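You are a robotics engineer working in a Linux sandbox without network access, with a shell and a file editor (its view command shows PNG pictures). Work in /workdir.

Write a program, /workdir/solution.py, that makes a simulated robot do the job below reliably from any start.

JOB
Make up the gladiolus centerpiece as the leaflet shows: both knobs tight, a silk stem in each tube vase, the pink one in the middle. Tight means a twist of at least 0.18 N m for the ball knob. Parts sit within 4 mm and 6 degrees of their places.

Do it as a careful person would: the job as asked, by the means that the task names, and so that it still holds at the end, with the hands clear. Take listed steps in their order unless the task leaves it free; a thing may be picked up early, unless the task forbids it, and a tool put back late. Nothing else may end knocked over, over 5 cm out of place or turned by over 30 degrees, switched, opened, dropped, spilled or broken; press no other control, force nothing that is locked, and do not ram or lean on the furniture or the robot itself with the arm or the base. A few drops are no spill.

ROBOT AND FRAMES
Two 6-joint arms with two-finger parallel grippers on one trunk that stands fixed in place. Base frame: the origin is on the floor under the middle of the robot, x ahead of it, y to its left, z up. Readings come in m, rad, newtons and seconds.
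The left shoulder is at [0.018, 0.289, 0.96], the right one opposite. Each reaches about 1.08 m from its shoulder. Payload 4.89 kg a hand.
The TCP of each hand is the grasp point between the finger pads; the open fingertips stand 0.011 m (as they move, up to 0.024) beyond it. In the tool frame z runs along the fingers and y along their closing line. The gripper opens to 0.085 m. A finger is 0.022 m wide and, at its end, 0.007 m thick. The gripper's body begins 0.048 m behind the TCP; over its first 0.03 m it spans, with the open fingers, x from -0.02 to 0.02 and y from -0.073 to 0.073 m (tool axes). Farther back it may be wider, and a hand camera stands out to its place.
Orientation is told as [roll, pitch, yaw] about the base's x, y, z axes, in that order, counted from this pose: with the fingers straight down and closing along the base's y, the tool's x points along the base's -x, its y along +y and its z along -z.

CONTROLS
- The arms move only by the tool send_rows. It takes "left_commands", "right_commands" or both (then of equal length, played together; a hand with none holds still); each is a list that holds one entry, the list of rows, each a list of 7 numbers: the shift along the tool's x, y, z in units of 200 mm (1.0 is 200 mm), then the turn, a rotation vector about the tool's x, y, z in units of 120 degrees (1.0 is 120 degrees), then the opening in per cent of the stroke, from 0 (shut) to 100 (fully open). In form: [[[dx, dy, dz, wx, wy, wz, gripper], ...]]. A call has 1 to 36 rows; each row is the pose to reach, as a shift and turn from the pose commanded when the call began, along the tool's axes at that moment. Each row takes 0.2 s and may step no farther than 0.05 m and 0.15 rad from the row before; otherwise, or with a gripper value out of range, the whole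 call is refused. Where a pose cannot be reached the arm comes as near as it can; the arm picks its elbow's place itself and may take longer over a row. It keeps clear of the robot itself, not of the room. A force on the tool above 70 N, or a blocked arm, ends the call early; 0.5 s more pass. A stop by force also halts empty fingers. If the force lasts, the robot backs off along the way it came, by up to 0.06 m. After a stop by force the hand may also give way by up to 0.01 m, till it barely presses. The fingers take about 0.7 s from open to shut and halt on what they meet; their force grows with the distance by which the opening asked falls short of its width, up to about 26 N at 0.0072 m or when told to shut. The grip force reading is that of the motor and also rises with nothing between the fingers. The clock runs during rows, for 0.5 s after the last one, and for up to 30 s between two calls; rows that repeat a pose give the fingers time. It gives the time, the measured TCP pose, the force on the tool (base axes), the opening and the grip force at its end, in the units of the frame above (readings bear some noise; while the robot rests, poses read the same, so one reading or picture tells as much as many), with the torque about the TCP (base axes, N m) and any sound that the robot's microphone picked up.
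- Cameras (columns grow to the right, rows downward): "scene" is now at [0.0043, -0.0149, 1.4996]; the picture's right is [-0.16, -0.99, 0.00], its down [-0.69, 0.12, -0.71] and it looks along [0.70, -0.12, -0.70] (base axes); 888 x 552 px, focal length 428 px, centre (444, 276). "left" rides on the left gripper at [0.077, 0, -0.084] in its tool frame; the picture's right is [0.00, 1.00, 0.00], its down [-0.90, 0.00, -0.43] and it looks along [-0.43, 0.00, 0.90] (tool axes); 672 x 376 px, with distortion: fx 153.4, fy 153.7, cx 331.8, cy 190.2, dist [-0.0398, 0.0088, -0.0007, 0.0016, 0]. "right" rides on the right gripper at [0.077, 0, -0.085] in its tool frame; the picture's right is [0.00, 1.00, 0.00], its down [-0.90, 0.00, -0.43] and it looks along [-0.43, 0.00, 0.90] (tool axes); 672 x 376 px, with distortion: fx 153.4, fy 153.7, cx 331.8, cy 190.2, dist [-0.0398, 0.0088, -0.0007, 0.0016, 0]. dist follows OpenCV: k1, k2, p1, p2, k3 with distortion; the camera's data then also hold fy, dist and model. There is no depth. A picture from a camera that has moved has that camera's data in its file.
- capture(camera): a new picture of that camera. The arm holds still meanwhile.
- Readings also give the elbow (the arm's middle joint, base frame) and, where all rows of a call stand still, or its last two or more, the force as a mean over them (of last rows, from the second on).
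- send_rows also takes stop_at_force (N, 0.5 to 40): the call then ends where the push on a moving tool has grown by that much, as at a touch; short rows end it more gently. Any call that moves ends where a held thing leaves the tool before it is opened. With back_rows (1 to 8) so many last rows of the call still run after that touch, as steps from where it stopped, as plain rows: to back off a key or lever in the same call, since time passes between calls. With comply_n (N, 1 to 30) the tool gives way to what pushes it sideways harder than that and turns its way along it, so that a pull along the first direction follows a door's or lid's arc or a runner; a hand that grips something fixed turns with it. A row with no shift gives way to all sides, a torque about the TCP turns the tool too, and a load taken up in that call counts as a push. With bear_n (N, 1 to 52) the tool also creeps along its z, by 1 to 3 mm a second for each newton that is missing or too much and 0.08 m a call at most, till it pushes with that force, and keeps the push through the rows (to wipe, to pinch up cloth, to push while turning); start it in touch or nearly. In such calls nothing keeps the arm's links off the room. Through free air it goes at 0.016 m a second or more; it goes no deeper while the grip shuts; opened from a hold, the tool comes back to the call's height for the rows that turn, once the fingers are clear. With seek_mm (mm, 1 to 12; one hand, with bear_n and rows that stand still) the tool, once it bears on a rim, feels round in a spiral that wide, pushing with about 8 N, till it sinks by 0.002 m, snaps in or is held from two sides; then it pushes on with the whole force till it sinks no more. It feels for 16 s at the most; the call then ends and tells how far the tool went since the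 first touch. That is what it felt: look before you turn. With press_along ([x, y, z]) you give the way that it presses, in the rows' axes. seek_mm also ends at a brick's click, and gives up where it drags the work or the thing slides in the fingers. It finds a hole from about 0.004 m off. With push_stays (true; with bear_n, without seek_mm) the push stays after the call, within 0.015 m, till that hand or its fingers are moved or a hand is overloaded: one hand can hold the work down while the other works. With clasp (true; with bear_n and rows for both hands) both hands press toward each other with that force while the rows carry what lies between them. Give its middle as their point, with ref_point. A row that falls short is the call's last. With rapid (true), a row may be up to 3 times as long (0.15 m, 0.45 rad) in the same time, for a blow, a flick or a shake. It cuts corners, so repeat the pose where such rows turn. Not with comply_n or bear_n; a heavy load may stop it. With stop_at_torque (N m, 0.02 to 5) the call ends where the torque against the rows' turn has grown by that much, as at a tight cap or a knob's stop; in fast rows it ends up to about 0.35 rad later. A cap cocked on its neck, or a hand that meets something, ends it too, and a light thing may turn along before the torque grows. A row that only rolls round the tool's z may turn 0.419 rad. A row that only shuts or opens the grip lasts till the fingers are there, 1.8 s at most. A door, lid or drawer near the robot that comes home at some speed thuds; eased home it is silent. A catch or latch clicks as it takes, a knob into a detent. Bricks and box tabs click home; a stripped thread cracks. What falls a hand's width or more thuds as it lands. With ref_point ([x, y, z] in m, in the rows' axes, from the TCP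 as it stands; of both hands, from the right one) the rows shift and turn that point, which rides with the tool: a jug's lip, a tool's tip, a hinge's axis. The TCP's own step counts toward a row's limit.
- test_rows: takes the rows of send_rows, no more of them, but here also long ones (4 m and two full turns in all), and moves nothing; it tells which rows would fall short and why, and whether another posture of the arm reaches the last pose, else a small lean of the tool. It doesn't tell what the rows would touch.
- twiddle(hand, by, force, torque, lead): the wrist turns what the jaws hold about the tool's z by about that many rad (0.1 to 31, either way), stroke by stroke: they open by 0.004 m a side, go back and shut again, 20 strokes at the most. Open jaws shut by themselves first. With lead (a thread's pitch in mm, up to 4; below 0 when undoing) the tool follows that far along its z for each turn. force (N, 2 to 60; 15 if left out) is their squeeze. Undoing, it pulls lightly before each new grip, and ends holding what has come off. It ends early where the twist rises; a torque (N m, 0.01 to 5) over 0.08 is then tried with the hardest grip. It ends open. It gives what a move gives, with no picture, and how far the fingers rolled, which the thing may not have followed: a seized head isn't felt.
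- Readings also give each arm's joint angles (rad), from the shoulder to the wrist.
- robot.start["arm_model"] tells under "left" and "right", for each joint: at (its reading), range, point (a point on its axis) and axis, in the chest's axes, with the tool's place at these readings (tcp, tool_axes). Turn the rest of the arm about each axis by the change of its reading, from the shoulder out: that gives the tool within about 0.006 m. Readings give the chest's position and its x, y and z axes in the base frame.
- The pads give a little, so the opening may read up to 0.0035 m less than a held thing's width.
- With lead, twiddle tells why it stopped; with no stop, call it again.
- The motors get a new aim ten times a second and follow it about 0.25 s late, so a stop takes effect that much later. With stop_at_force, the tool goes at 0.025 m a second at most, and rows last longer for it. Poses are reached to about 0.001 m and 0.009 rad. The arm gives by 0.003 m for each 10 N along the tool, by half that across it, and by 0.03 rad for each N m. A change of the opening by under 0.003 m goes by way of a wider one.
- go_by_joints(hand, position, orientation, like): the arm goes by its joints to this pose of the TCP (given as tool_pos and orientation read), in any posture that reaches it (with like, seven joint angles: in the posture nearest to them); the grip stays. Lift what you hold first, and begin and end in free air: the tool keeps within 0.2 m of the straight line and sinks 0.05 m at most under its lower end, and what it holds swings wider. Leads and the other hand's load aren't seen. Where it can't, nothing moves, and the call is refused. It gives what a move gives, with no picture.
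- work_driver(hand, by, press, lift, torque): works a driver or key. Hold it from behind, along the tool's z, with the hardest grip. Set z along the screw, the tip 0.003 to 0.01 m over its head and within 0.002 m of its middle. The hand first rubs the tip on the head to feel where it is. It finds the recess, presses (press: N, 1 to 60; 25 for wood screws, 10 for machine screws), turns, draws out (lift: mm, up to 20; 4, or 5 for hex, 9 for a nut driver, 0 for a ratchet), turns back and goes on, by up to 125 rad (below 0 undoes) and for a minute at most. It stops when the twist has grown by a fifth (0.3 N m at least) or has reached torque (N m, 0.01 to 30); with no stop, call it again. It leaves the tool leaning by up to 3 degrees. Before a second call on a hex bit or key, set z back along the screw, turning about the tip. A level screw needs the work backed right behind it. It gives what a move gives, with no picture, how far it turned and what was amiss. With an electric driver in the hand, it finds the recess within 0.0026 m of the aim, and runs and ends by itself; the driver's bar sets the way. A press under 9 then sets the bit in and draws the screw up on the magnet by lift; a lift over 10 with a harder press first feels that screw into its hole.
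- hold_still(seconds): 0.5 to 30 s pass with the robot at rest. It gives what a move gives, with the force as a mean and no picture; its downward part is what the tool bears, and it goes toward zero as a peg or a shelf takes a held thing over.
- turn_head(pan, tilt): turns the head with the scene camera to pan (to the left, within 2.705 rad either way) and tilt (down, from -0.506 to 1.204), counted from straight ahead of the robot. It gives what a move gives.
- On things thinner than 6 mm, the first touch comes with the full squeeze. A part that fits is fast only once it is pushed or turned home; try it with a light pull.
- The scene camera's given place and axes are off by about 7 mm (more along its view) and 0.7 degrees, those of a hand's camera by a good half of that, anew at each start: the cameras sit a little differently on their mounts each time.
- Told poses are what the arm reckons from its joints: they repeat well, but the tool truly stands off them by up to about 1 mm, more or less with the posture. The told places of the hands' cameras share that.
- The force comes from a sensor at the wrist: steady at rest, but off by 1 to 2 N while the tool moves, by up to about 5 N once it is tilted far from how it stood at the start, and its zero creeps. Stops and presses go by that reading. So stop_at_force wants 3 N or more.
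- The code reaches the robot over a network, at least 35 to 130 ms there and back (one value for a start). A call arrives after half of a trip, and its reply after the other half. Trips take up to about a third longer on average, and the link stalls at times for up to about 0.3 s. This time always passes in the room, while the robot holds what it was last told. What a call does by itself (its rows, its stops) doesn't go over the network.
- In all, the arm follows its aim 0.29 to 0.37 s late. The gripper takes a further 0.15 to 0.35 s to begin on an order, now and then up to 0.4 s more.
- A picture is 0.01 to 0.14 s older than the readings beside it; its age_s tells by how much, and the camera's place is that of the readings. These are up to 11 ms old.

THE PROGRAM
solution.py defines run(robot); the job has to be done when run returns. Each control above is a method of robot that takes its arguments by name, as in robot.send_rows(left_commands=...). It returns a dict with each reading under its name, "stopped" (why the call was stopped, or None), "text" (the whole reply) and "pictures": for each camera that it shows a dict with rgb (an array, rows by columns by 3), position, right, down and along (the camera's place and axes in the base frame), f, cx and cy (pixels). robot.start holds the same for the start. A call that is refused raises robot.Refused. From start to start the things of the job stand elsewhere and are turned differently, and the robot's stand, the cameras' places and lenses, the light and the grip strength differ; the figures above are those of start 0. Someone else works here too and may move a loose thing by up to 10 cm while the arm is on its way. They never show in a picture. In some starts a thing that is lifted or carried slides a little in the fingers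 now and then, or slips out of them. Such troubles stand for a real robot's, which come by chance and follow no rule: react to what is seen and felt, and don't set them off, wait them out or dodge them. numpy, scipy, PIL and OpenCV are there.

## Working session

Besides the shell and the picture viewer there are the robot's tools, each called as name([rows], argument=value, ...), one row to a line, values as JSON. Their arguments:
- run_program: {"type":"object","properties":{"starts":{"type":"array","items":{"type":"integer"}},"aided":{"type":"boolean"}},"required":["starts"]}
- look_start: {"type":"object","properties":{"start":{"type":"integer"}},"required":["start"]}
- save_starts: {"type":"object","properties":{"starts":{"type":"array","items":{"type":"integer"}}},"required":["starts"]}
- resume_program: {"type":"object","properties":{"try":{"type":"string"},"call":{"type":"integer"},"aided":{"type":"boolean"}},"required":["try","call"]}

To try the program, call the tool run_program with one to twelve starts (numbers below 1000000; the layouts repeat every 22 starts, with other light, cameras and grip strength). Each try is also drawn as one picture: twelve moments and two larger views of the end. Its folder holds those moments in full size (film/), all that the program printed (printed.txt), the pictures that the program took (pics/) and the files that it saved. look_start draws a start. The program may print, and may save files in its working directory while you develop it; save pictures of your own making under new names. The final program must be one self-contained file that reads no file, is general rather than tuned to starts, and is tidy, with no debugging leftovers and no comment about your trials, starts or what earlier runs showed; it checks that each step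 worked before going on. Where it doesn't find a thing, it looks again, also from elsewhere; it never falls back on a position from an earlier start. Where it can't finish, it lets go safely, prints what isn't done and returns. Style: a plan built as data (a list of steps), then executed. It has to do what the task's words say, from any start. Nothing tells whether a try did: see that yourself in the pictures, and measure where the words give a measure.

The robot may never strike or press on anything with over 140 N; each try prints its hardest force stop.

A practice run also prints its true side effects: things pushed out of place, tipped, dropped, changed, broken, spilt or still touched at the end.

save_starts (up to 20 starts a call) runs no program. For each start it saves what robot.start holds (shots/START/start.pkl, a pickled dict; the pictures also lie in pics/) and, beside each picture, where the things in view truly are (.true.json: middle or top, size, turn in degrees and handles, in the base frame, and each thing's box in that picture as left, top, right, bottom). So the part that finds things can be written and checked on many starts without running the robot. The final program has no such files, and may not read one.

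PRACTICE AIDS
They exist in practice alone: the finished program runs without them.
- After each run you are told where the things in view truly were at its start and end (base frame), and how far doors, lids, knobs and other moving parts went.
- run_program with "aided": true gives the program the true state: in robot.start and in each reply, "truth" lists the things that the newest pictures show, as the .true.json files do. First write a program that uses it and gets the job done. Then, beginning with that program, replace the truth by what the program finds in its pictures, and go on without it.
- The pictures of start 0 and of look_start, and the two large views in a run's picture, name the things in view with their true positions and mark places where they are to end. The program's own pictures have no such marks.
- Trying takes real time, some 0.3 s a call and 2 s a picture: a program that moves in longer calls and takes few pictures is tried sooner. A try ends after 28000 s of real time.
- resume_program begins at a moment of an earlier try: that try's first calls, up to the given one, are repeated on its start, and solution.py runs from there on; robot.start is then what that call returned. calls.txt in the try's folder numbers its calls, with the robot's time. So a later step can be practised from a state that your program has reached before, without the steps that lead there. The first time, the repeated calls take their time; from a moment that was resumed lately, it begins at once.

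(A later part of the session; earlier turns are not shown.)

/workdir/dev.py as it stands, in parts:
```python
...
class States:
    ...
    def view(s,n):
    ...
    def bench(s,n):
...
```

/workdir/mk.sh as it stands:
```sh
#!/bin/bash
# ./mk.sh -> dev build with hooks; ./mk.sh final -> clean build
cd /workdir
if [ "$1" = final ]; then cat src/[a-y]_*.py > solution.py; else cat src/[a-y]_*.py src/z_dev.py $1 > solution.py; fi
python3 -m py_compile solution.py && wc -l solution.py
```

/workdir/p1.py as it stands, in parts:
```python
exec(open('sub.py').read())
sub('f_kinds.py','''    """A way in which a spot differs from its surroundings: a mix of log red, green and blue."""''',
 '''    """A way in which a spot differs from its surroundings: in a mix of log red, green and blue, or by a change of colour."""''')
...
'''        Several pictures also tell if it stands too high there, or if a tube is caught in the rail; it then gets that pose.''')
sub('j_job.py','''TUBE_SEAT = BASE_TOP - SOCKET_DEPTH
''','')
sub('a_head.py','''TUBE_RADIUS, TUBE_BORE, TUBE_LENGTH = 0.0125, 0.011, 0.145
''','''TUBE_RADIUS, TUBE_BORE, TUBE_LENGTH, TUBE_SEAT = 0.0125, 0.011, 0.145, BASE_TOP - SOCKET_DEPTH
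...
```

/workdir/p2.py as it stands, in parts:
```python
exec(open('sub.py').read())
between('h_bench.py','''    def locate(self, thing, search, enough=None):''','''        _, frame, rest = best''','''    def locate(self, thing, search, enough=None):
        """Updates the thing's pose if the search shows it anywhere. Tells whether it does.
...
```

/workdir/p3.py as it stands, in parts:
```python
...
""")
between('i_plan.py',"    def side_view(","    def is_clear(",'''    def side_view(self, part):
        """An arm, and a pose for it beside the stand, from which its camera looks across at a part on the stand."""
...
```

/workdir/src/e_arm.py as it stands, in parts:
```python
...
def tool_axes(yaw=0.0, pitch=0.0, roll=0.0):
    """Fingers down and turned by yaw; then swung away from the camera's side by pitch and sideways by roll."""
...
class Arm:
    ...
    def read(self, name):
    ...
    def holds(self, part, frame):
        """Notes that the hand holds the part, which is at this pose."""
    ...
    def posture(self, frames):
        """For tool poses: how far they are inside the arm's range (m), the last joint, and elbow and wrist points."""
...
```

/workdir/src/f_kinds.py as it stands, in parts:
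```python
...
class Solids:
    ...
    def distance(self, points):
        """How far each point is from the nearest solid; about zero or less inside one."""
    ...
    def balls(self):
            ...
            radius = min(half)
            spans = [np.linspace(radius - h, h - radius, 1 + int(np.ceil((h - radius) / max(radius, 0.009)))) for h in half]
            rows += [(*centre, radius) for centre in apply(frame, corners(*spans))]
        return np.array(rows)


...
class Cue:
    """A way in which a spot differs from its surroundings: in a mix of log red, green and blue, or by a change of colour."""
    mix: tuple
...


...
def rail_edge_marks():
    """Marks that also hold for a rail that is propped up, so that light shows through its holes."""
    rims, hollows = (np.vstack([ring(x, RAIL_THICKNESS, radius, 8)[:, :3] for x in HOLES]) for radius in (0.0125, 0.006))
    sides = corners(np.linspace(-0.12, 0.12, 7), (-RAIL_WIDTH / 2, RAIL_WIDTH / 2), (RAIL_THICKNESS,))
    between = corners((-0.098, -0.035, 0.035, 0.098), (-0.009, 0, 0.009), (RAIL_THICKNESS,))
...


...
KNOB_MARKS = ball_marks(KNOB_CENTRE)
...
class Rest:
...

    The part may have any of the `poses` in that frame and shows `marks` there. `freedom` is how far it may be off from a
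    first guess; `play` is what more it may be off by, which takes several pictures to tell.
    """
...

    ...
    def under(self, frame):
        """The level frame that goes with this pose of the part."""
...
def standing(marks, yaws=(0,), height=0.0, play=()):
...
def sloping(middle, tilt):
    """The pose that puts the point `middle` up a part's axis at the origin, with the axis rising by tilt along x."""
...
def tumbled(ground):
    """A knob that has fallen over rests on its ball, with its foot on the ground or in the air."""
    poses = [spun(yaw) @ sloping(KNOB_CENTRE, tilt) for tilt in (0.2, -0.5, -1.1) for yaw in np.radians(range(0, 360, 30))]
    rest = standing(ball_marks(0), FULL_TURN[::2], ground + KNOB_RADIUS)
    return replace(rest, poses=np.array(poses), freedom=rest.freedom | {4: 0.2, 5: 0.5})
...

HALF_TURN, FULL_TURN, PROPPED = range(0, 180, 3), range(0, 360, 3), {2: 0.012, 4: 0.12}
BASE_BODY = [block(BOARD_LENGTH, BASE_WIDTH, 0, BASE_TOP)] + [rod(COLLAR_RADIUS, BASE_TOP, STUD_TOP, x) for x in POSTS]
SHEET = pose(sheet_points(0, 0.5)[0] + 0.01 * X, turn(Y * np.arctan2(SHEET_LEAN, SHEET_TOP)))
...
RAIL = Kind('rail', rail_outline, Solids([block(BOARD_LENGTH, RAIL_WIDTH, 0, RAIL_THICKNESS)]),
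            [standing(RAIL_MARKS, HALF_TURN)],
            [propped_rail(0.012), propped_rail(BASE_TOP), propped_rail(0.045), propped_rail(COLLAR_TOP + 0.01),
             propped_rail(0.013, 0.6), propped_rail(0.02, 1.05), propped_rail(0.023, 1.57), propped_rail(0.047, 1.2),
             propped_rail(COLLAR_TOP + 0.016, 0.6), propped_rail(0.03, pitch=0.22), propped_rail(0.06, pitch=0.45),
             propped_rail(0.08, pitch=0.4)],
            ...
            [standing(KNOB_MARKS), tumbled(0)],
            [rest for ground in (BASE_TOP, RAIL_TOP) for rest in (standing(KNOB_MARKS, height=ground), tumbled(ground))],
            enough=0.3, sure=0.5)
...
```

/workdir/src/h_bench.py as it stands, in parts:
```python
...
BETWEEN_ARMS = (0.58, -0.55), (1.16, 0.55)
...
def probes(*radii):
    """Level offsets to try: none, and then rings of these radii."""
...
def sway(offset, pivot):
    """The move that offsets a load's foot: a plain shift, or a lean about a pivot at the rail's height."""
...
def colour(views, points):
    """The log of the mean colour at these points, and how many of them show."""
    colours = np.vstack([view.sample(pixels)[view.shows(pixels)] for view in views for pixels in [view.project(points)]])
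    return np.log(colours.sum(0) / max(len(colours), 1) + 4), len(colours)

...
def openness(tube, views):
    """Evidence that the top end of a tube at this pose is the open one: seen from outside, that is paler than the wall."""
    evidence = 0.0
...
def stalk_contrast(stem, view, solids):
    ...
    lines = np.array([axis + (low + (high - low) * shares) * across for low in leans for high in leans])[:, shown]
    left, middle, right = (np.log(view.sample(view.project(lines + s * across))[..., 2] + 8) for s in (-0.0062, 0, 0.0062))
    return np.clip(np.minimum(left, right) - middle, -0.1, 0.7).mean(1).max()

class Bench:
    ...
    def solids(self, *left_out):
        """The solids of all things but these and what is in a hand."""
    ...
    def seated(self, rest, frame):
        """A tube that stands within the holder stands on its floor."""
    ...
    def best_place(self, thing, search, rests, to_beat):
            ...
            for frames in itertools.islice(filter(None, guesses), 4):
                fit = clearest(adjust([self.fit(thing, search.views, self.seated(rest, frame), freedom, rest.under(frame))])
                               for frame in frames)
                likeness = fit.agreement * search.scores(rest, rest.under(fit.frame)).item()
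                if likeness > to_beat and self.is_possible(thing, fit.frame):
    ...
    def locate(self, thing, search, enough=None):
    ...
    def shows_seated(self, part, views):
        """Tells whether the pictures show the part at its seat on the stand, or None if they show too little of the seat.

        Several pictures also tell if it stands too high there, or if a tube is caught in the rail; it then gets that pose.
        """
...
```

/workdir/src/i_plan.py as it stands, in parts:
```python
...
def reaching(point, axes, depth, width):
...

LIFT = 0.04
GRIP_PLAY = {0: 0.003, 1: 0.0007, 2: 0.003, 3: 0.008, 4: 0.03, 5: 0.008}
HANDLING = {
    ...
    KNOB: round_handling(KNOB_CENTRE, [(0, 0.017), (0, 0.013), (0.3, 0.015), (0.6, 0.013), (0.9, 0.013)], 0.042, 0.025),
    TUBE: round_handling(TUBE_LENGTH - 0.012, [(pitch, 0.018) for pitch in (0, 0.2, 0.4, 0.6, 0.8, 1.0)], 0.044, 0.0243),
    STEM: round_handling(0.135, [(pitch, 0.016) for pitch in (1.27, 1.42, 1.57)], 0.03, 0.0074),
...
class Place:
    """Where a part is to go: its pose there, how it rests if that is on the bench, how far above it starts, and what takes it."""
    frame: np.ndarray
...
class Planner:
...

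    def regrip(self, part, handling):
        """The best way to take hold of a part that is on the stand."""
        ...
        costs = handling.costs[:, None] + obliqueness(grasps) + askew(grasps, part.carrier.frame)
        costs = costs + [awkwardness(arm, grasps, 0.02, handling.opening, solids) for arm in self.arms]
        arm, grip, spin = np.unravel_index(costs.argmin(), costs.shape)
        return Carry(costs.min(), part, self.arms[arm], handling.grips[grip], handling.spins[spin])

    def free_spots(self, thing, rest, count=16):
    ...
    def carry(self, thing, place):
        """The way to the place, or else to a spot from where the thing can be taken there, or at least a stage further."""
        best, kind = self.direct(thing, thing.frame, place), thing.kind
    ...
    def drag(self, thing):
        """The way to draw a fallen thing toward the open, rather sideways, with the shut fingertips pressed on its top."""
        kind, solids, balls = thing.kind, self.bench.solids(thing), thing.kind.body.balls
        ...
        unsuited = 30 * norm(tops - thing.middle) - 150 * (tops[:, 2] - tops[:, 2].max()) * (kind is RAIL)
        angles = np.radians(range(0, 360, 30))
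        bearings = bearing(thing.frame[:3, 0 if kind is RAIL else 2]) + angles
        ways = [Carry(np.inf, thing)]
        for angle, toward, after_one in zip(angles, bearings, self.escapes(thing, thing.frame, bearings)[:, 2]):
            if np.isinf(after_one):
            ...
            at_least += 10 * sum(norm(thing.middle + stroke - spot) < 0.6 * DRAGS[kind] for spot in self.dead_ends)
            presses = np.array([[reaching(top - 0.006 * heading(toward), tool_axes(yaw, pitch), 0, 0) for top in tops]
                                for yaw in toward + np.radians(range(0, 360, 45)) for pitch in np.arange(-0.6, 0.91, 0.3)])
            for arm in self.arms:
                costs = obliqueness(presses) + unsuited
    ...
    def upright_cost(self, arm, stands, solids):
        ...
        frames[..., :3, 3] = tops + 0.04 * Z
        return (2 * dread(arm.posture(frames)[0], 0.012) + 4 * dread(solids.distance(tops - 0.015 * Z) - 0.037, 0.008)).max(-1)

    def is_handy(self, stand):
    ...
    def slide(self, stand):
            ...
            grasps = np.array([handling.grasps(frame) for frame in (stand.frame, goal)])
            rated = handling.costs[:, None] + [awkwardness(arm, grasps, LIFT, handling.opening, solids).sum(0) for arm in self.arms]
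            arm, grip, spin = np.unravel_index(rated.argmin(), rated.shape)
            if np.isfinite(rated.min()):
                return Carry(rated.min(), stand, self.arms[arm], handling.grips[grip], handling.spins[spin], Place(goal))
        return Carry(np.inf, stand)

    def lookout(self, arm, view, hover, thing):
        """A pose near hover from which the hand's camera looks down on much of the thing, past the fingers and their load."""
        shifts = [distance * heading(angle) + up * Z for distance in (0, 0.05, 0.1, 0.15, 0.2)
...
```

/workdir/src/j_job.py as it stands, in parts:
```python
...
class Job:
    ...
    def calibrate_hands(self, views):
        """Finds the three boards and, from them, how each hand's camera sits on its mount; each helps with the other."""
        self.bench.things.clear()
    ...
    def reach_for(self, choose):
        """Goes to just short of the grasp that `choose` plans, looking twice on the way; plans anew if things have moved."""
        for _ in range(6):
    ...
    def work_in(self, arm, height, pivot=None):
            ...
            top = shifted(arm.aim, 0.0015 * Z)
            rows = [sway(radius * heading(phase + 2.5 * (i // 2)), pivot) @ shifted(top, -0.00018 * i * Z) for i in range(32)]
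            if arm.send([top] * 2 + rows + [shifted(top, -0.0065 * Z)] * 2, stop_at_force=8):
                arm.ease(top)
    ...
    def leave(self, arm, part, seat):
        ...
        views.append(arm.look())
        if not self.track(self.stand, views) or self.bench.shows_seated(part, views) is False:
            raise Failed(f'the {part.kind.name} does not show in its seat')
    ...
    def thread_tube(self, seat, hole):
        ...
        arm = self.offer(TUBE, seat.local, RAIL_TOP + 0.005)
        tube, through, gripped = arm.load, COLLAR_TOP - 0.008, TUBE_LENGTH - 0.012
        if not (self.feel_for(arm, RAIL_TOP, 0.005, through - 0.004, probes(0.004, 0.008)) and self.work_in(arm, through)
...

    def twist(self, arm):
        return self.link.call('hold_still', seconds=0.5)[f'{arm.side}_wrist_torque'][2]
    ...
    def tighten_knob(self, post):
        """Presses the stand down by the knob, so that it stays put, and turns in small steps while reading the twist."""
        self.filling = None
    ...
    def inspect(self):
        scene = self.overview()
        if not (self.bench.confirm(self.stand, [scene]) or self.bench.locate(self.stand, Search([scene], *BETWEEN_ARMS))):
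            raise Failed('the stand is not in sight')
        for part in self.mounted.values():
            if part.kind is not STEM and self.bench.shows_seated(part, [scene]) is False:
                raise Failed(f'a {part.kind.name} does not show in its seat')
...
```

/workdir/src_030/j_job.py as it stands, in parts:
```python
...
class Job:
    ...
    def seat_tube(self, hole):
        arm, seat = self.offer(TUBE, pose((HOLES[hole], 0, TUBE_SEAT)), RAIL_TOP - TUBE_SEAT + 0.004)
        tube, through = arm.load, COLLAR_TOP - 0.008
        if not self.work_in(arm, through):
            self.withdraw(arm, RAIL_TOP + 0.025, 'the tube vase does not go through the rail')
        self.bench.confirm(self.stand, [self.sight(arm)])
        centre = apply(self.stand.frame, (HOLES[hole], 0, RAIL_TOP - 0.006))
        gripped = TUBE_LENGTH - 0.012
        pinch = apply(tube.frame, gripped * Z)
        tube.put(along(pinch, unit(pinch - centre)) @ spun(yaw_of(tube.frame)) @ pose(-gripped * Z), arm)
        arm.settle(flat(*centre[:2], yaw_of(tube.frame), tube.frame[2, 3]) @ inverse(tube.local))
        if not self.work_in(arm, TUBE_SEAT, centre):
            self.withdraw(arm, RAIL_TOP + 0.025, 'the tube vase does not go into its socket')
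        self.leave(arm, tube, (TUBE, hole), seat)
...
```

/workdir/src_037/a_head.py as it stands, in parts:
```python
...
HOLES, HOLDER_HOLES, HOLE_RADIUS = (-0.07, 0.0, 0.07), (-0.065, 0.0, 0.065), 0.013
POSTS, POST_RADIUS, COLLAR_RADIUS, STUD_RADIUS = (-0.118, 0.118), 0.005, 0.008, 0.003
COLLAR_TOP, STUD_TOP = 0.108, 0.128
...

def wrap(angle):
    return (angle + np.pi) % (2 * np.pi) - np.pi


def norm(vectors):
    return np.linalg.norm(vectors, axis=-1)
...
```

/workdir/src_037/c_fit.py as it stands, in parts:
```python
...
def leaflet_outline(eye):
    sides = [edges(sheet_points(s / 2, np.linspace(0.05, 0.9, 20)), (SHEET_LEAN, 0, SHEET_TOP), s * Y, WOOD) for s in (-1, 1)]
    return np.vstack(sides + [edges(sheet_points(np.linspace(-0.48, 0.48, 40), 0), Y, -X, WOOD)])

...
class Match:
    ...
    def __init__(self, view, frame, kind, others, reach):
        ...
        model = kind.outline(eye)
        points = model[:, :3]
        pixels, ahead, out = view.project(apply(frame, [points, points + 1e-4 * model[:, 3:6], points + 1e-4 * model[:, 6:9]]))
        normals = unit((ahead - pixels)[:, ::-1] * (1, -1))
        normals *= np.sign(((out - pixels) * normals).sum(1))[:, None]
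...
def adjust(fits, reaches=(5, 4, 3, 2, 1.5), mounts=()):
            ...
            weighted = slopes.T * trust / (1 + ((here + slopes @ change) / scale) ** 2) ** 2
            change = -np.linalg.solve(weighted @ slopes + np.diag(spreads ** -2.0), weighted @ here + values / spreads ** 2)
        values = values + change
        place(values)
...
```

```bash
cd /workdir && python3 - <<'E'
exec(open('sub.py').read())
sub('a_head.py','''def wrap(angle):
    return (angle + np.pi) % (2 * np.pi) - np.pi


''','')
sub('a_head.py',"POSTS, POST_RADIUS, COLLAR_RADIUS, STUD_RADIUS = (-0.118, 0.118), 0.005, 0.008, 0.003","POSTS, POST_RADIUS, COLLAR_RADIUS = (-0.118, 0.118), 0.005, 0.008")
sub('c_fit.py',"""    sides = [edges(sheet_points(s / 2, np.linspace(0.05, 0.9, 20)), (SHEET_LEAN, 0, SHEET_TOP), s * Y, WOOD) for s in (-1, 1)]
""","""    upward = SHEET_LEAN, 0, SHEET_TOP
    sides = [edges(sheet_points(s / 2, np.linspace(0.05, 0.9, 20)), upward, s * Y, WOOD) for s in (-1, 1)]
""")
sub('c_fit.py',"""        points = model[:, :3]
        pixels, ahead, out = view.project(apply(frame, [points, points + 1e-4 * model[:, 3:6], points + 1e-4 * model[:, 6:9]]))
""","""        points, tangents, outward = model[:, :3], model[:, 3:6], model[:, 6:9]
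        pixels, ahead, out = view.project(apply(frame, [points, points + 1e-4 * tangents, points + 1e-4 * outward]))
""")
sub('c_fit.py',"""            change = -np.linalg.solve(weighted @ slopes + np.diag(spreads ** -2.0), weighted @ here + values / spreads ** 2)
""","""            stiffness = weighted @ slopes + np.diag(spreads ** -2.0)
            change = -np.linalg.solve(stiffness, weighted @ here + values / spreads ** 2)
""")
sub('f_kinds.py',"""            spans = [np.linspace(radius - h, h - radius, 1 + int(np.ceil((h - radius) / max(radius, 0.009)))) for h in half]
""","""            spans = [np.linspace(-reach, reach, 1 + int(np.ceil(reach / max(radius, 0.009))))
                     for reach in np.subtract(half, radius)]
""")
sub('f_kinds.py','"""A way in which a spot differs from its surroundings: in a mix of log red, green and blue, or by a change of colour."""','"""How a spot differs from its surroundings: in a mix of log red, green and blue, or by a change of colour."""')
sub('f_kinds.py',"""    rims, hollows = (np.vstack([ring(x, RAIL_THICKNESS, radius, 8)[:, :3] for x in HOLES]) for radius in (0.0125, 0.006))
""","""    rims, hollows = (np.vstack([ring(x, RAIL_THICKNESS, r, 8)[:, :3] for x in HOLES]) for r in (0.0125, 0.006))
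""")
sub('f_kinds.py',"""    The part may have any of the `poses` in that frame and shows `marks` there. `freedom` is how far it may be off from a
    first guess; `play` is what more it may be off by, which takes several pictures to tell.""","""    The part may have any of the `poses` in that frame and shows `marks` there. `freedom` is how far it may be off
    from a first guess; `play` is what more it may be off by, which takes several pictures to tell.""")
sub('f_kinds.py',"""    poses = [spun(yaw) @ sloping(KNOB_CENTRE, tilt) for tilt in (0.2, -0.5, -1.1) for yaw in np.radians(range(0, 360, 30))]
""","""    poses = [spun(yaw) @ sloping(KNOB_CENTRE, tilt) for tilt in (0.2, -0.5, -1.1) for yaw in CLOCK]
""")
sub('f_kinds.py',"HALF_TURN, FULL_TURN, PROPPED = range(0, 180, 3), range(0, 360, 3), {2: 0.012, 4: 0.12}\n","HALF_TURN, FULL_TURN, CLOCK = range(0, 180, 3), range(0, 360, 3), np.radians(range(0, 360, 30))\nPROPPED = {2: 0.012, 4: 0.12}\n")
sub('f_kinds.py',"[rest for ground in (BASE_TOP, RAIL_TOP) for rest in (standing(KNOB_MARKS, height=ground), tumbled(ground))],","[rest for top in (BASE_TOP, RAIL_TOP) for rest in (standing(KNOB_MARKS, height=top), tumbled(top))],")
sub('h_bench.py',"""    colours = np.vstack([view.sample(pixels)[view.shows(pixels)] for view in views for pixels in [view.project(points)]])
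""","""    spots = [(view, view.project(points)) for view in views]
    colours = np.vstack([view.sample(pixels)[view.shows(pixels)] for view, pixels in spots])
""")
sub('h_bench.py','"""Evidence that the top end of a tube at this pose is the open one: seen from outside, that is paler than the wall."""','"""Evidence that the top end of a tube at this pose is the open one, which from outside is paler than the wall."""')
sub('h_bench.py',"""    left, middle, right = (np.log(view.sample(view.project(lines + s * across))[..., 2] + 8) for s in (-0.0062, 0, 0.0062))
""","""    left, middle, right = (np.log(view.sample(view.project(lines + aside * across))[..., 2] + 8)
                           for aside in (-0.0062, 0, 0.0062))
""")
sub('h_bench.py',"""                fit = clearest(adjust([self.fit(thing, search.views, self.seated(rest, frame), freedom, rest.under(frame))])
                               for frame in frames)
""","""                fits = (self.fit(thing, search.views, self.seated(rest, f), freedom, rest.under(f)) for f in frames)
                fit = clearest(adjust([fit]) for fit in fits)
""")
sub('h_bench.py','''"""Tells whether the pictures show the part at its seat on the stand, or None if they show too little of the seat.

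        Several pictures also tell if it stands too high there, or if a tube is caught in the rail; it then gets that pose.''','''"""Tells whether the pictures show the part at its seat on the stand, or None if they show too little of it.

        Several pictures also tell if it stands too high, or if a tube is caught in the rail; it then gets that pose.''')
sub('i_plan.py',"TUBE: round_handling(TUBE_LENGTH - 0.012, [(pitch, 0.018) for pitch in (0, 0.2, 0.4, 0.6, 0.8, 1.0)], 0.044, 0.0243),","TUBE: round_handling(TUBE_GRIP, [(pitch, 0.018) for pitch in (0, 0.2, 0.4, 0.6, 0.8, 1.0)], 0.044, 0.0243),")
sub('i_plan.py',"LIFT = 0.04\n","LIFT, TUBE_GRIP = 0.04, TUBE_LENGTH - 0.012\n")
sub('i_plan.py','"""Where a part is to go: its pose there, how it rests if that is on the bench, how far above it starts, and what takes it."""','"""Where a part is to go: its pose, its rest if that is on the bench, how far above it starts, and what takes it."""')
sub('i_plan.py','"""The way to the place, or else to a spot from where the thing can be taken there, or at least a stage further."""','"""The way to the place, or else to a spot from where the thing can be taken there, or a stage further."""')
sub('i_plan.py','"""The way to draw a fallen thing toward the open, rather sideways, with the shut fingertips pressed on its top."""','"""The way to draw a fallen thing toward the open, rather sideways, with the shut fingertips pressed on it."""')
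sub('i_plan.py',"""        angles = np.radians(range(0, 360, 30))
        bearings = bearing(thing.frame[:3, 0 if kind is RAIL else 2]) + angles
""","""        bearings = bearing(thing.frame[:3, 0 if kind is RAIL else 2]) + CLOCK
""")
sub('i_plan.py',"zip(angles, bearings,","zip(CLOCK, bearings,")
sub('i_plan.py',"""            presses = np.array([[reaching(top - 0.006 * heading(toward), tool_axes(yaw, pitch), 0, 0) for top in tops]
                                for yaw in toward + np.radians(range(0, 360, 45)) for pitch in np.arange(-0.6, 0.91, 0.3)])
""","""            slants = itertools.product(toward + np.radians(range(0, 360, 45)), np.arange(-0.6, 0.91, 0.3))
            presses = np.array([[reaching(top - 0.006 * heading(toward), tool_axes(*slant), 0, 0) for top in tops]
                                for slant in slants])
""")
sub('i_plan.py',"""        return (2 * dread(arm.posture(frames)[0], 0.012) + 4 * dread(solids.distance(tops - 0.015 * Z) - 0.037, 0.008)).max(-1)
""","""        slack, gap = arm.posture(frames)[0], solids.distance(tops - 0.015 * Z) - 0.037
        return (2 * dread(slack, 0.012) + 4 * dread(gap, 0.008)).max(-1)
""")
sub('i_plan.py',"""            rated = handling.costs[:, None] + [awkwardness(arm, grasps, LIFT, handling.opening, solids).sum(0) for arm in self.arms]
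            arm, grip, spin = np.unravel_index(rated.argmin(), rated.shape)
            if np.isfinite(rated.min()):
                return Carry(rated.min(), stand, self.arms[arm], handling.grips[grip], handling.spins[spin], Place(goal))
""","""            rated = [awkwardness(arm, grasps, LIFT, handling.opening, solids).sum(0) for arm in self.arms]
            carry = self.best_grip(stand, handling, handling.costs[:, None] + rated, Place(goal))
            if np.isfinite(carry.cost):
                return carry
""")
sub('i_plan.py',"""        costs = costs + [awkwardness(arm, grasps, 0.02, handling.opening, solids) for arm in self.arms]
        arm, grip, spin = np.unravel_index(costs.argmin(), costs.shape)
        return Carry(costs.min(), part, self.arms[arm], handling.grips[grip], handling.spins[spin])
""","""        costs = costs + [awkwardness(arm, grasps, 0.02, handling.opening, solids) for arm in self.arms]
        return self.best_grip(part, handling, costs)
""")
sub('i_plan.py',"""    def regrip(self, part, handling):""",'''    def best_grip(self, thing, handling, costs, place=None):
        """The cheapest way in a table of costs by arm, grip and spin."""
        arm, grip, spin = np.unravel_index(costs.argmin(), costs.shape)
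        return Carry(costs.min(), thing, self.arms[arm], handling.grips[grip], handling.spins[spin], place)

    def regrip(self, part, handling):''')
sub('i_plan.py','"""A pose near hover from which the hand\'s camera looks down on much of the thing, past the fingers and their load."""','"""A pose near hover from which the hand\'s camera looks down on much of the thing, past fingers and load."""')
sub('j_job.py','"""Finds the three boards and, from them, how each hand\'s camera sits on its mount; each helps with the other."""','"""Finds the three boards and, from them, how each hand\'s camera sits on its mount; one helps the other."""')
sub('j_job.py','"""Goes to just short of the grasp that `choose` plans, looking twice on the way; plans anew if things have moved."""','"""Goes to just short of the grasp that `choose` plans, looking twice on the way; plans anew if things moved."""')
sub('j_job.py',"""            rows = [sway(radius * heading(phase + 2.5 * (i // 2)), pivot) @ shifted(top, -0.00018 * i * Z) for i in range(32)]
""","""            rows = [sway(radius * heading(phase + 2.5 * (row // 2)), pivot) @ shifted(top, -0.00018 * row * Z)
                    for row in range(32)]
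""")
between('j_job.py',"        tube, through, gripped = arm.load","    def twist(",'''        tube, through = arm.load, COLLAR_TOP - 0.008
        if not (self.feel_for(arm, RAIL_TOP, 0.005, through - 0.004, probes(0.004, 0.008))
                and self.work_in(arm, through)
                and self.bench.confirm(self.stand, [self.sight(arm)], just_seen=True)
                and norm(apply(inverse(tube.frame) @ self.stand.frame, hole)[:2]) < 0.02):
            self.withdraw(arm, RAIL_TOP + 0.025, 'the tube vase does not go through the rail')
        centre, pinch = apply(self.stand.frame, hole), apply(tube.frame, TUBE_GRIP * Z)
        arm.holds(tube, along(pinch, unit(pinch - centre)) @ spun(yaw_of(tube.frame)) @ pose(-TUBE_GRIP * Z))
        return arm

''')
sub('j_job.py','"""Presses the stand down by the knob, so that it stays put, and turns in small steps while reading the twist."""','"""Presses the stand down by the knob, so that it stays put, and turns in small steps, reading the twist."""')
sub('j_job.py',"""        scene = self.overview()
        if not (self.bench.confirm(self.stand, [scene]) or self.bench.locate(self.stand, Search([scene], *BETWEEN_ARMS))):
""","""        views = [self.overview()]
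        if not (self.bench.confirm(self.stand, views) or self.bench.locate(self.stand, Search(views, *BETWEEN_ARMS))):
""")
sub('j_job.py',"self.bench.shows_seated(part, [scene]) is False","self.bench.shows_seated(part, views) is False")
E
echo 'wrap=lambda a:(a+np.pi)%(2*np.pi)-np.pi' >> dev.py; ./mk.sh final && awk 'length>120{print FILENAME":"FNR": "length}' src/[a-y]_*.py; python3 t99.py 2>&1 | cut -c1-170 | tail -4; tail -22 t13.py | cut -c1-200
```

```text
2081 solution.py
  carry 4.4 drag 75.2 [ 0.012 -0.022  0.   ] 0.2s
start122 stand 0.54 |tube 0.73 |tube 0.73 0.70 0.66 |stem 0.89 0.84 0.83P |knob 0.68 0.49r4 32s
[ 0.794 -0.029  0.86 ]
  carry 4.4 drag 75.2 [ 0.012 -0.022  0.   ] 0.2s
    def free(kind): return [n for n in ((0,-1) if kind is KNOB else (0,1,-1)) if not any(t.kind is kind and t.carrier is base and abs(t.local[0,3]-Seat(kind,n).local[0,3])<.02 for t in B.things)]
    try:
        if base.kind is BASE:
            B.things.remove(bring(B.loose(RAIL),Place(base.frame@pose(COLLAR_TOP*Z),rise=.044))); base.kind=STAND
        if not P.is_handy(base):
            c=P.slide(base); out.append('slide '+desc(c)+str(np.round([*(c.place.frame-base.frame)[:2,3],wrap(yaw_of(c.place.frame)-yaw_of(base.frame))],2))); base.put(c.place.frame)
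            if not P.is_handy(base): out.append('NOT HANDY')
        if len(free(KNOB))==2 and base.frame[:3,0]@(base.middle-arms[0].root)>0: base.put(base.frame@spun(np.pi))
        out.append('K')
        for n in free(KNOB):
            t=bring(B.loose(KNOB),Place(base.frame@Seat(KNOB,n).local,rise=.034)); t.put(t.frame,base); side(t); out.append('turn '+desc(P.regrip(t,TURNING)))
        out.append('T')
        for n in free(TUBE): t=bring(B.loose(TUBE),Place(base.frame@Seat(TUBE,n).local,rise=.133)); t.put(t.frame,base); side(t)
        out.append('S')
        for n in free(STEM):
            u=[u for u in B.things if u.kind is TUBE and abs(u.local[0,3]-HOLES[n])<.02][0]
            t=bring(B.loose(STEM),Place(base.frame@shifted(Seat(STEM,n).local,.017*Z),rise=.152,into=u)); t.put(t.frame,base); side(t)
    except Failed as e: out.append('FAILED '+str(e))
    return out
if __name__=='__main__':
    for s in sys.argv[1:]:
        t0=time.time(); o=dry(s); print(s,' | '.join(o),round(time.time()-t0),flush=True)
```

```bash
cd /workdir && timeout 400 python3 t13.py 0 2 5 9 2>&1 | cut -c1-260; cp -r src src_038; ./mk.sh
```

```text
0 r c0.4 p0.00 x0.000 r0.00 | slide r c0.0 p0.00[-0.03  0.   -0.16] | K | r c2.3 p0.00 | sv r(-0.13 0.19) | turn r c1.8 p0.00 | r c5.0 p0.00 | sv r(0.13 0.19) | turn r c1.5 p0.00 | T | r c1.2 p0.00 | sv r(0.13 0.19) | r c1.4 p0.20 | sv r(0.13 0.19) | r c1.6 p0
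2 r c0.6 p0.15 x-0.002 r0.00 | slide r c0.0 p0.00[-0.05  0.   -0.16] | K | l c5.5 p0.00 via(0.68,0.21,up) | r c2.4 p0.00 | sv r(0.13 0.19) | turn r c1.7 p0.00 | l c2.2 p0.00 | sv r(0.13 0.19) | turn r c1.5 p0.00 | T | r c1.3 p0.00 | sv r(0.13 0.19) | r c1.2 p0
5 l c0.5 p0.30 x-0.004 r0.00 | slide r c0.0 p0.00[-0.02  0.   -0.32] | K | r c2.6 p0.00 | sv r(0.13 0.19) | turn r c1.7 p0.00 | l c2.1 p0.00 | sv l(-0.13 0.19) | turn r c1.4 p0.00 | T | r c1.7 p0.40 | sv r(0.13 0.19) | l c1.6 p0.40 | sv r(0.13 0.19) | l c1.3 p
Traceback (most recent call last):
  File "/workdir/t13.py", line 76, in <module>
    t0=time.time(); o=dry(s); print(s,' | '.join(o),round(time.time()-t0),flush=True)
                      ~~~^^^
  File "/workdir/t13.py", line 65, in dry
    t=bring(B.loose(KNOB),Place(base.frame@Seat(KNOB,n).local,rise=.034)); t.put(t.frame,base); side(t); out.append('turn '+desc(P.regrip(t,TURNING)))
  File "/workdir/t13.py", line 31, in bring
    t0=time.time(); c=cheapest(P.carry(t,place) for t in parts); a=c.arm; t=c.thing; dt=time.time()-t0
                      ~~~~~~~~^^^^^^^^^^^^^^^^^^^^^^^^^^^^^^^^^
  File "/workdir/src/i_plan.py", line 159, in cheapest
    return min(ways, key=lambda way: way.cost)
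ValueError: min() iterable argument is empty
2171 solution.py
```

```bash
cd /workdir && python3 -c "
import pickle
b,th,st=pickle.load(open('v/bench9.pkl','rb')); print([t[0] for t in th])"
```

```text
['base', 'rail', 'tube holder', 'leaflet', 'tube vase', 'tube vase', 'tube vase', 'stem', 'stem', 'stem', 'knob']
```

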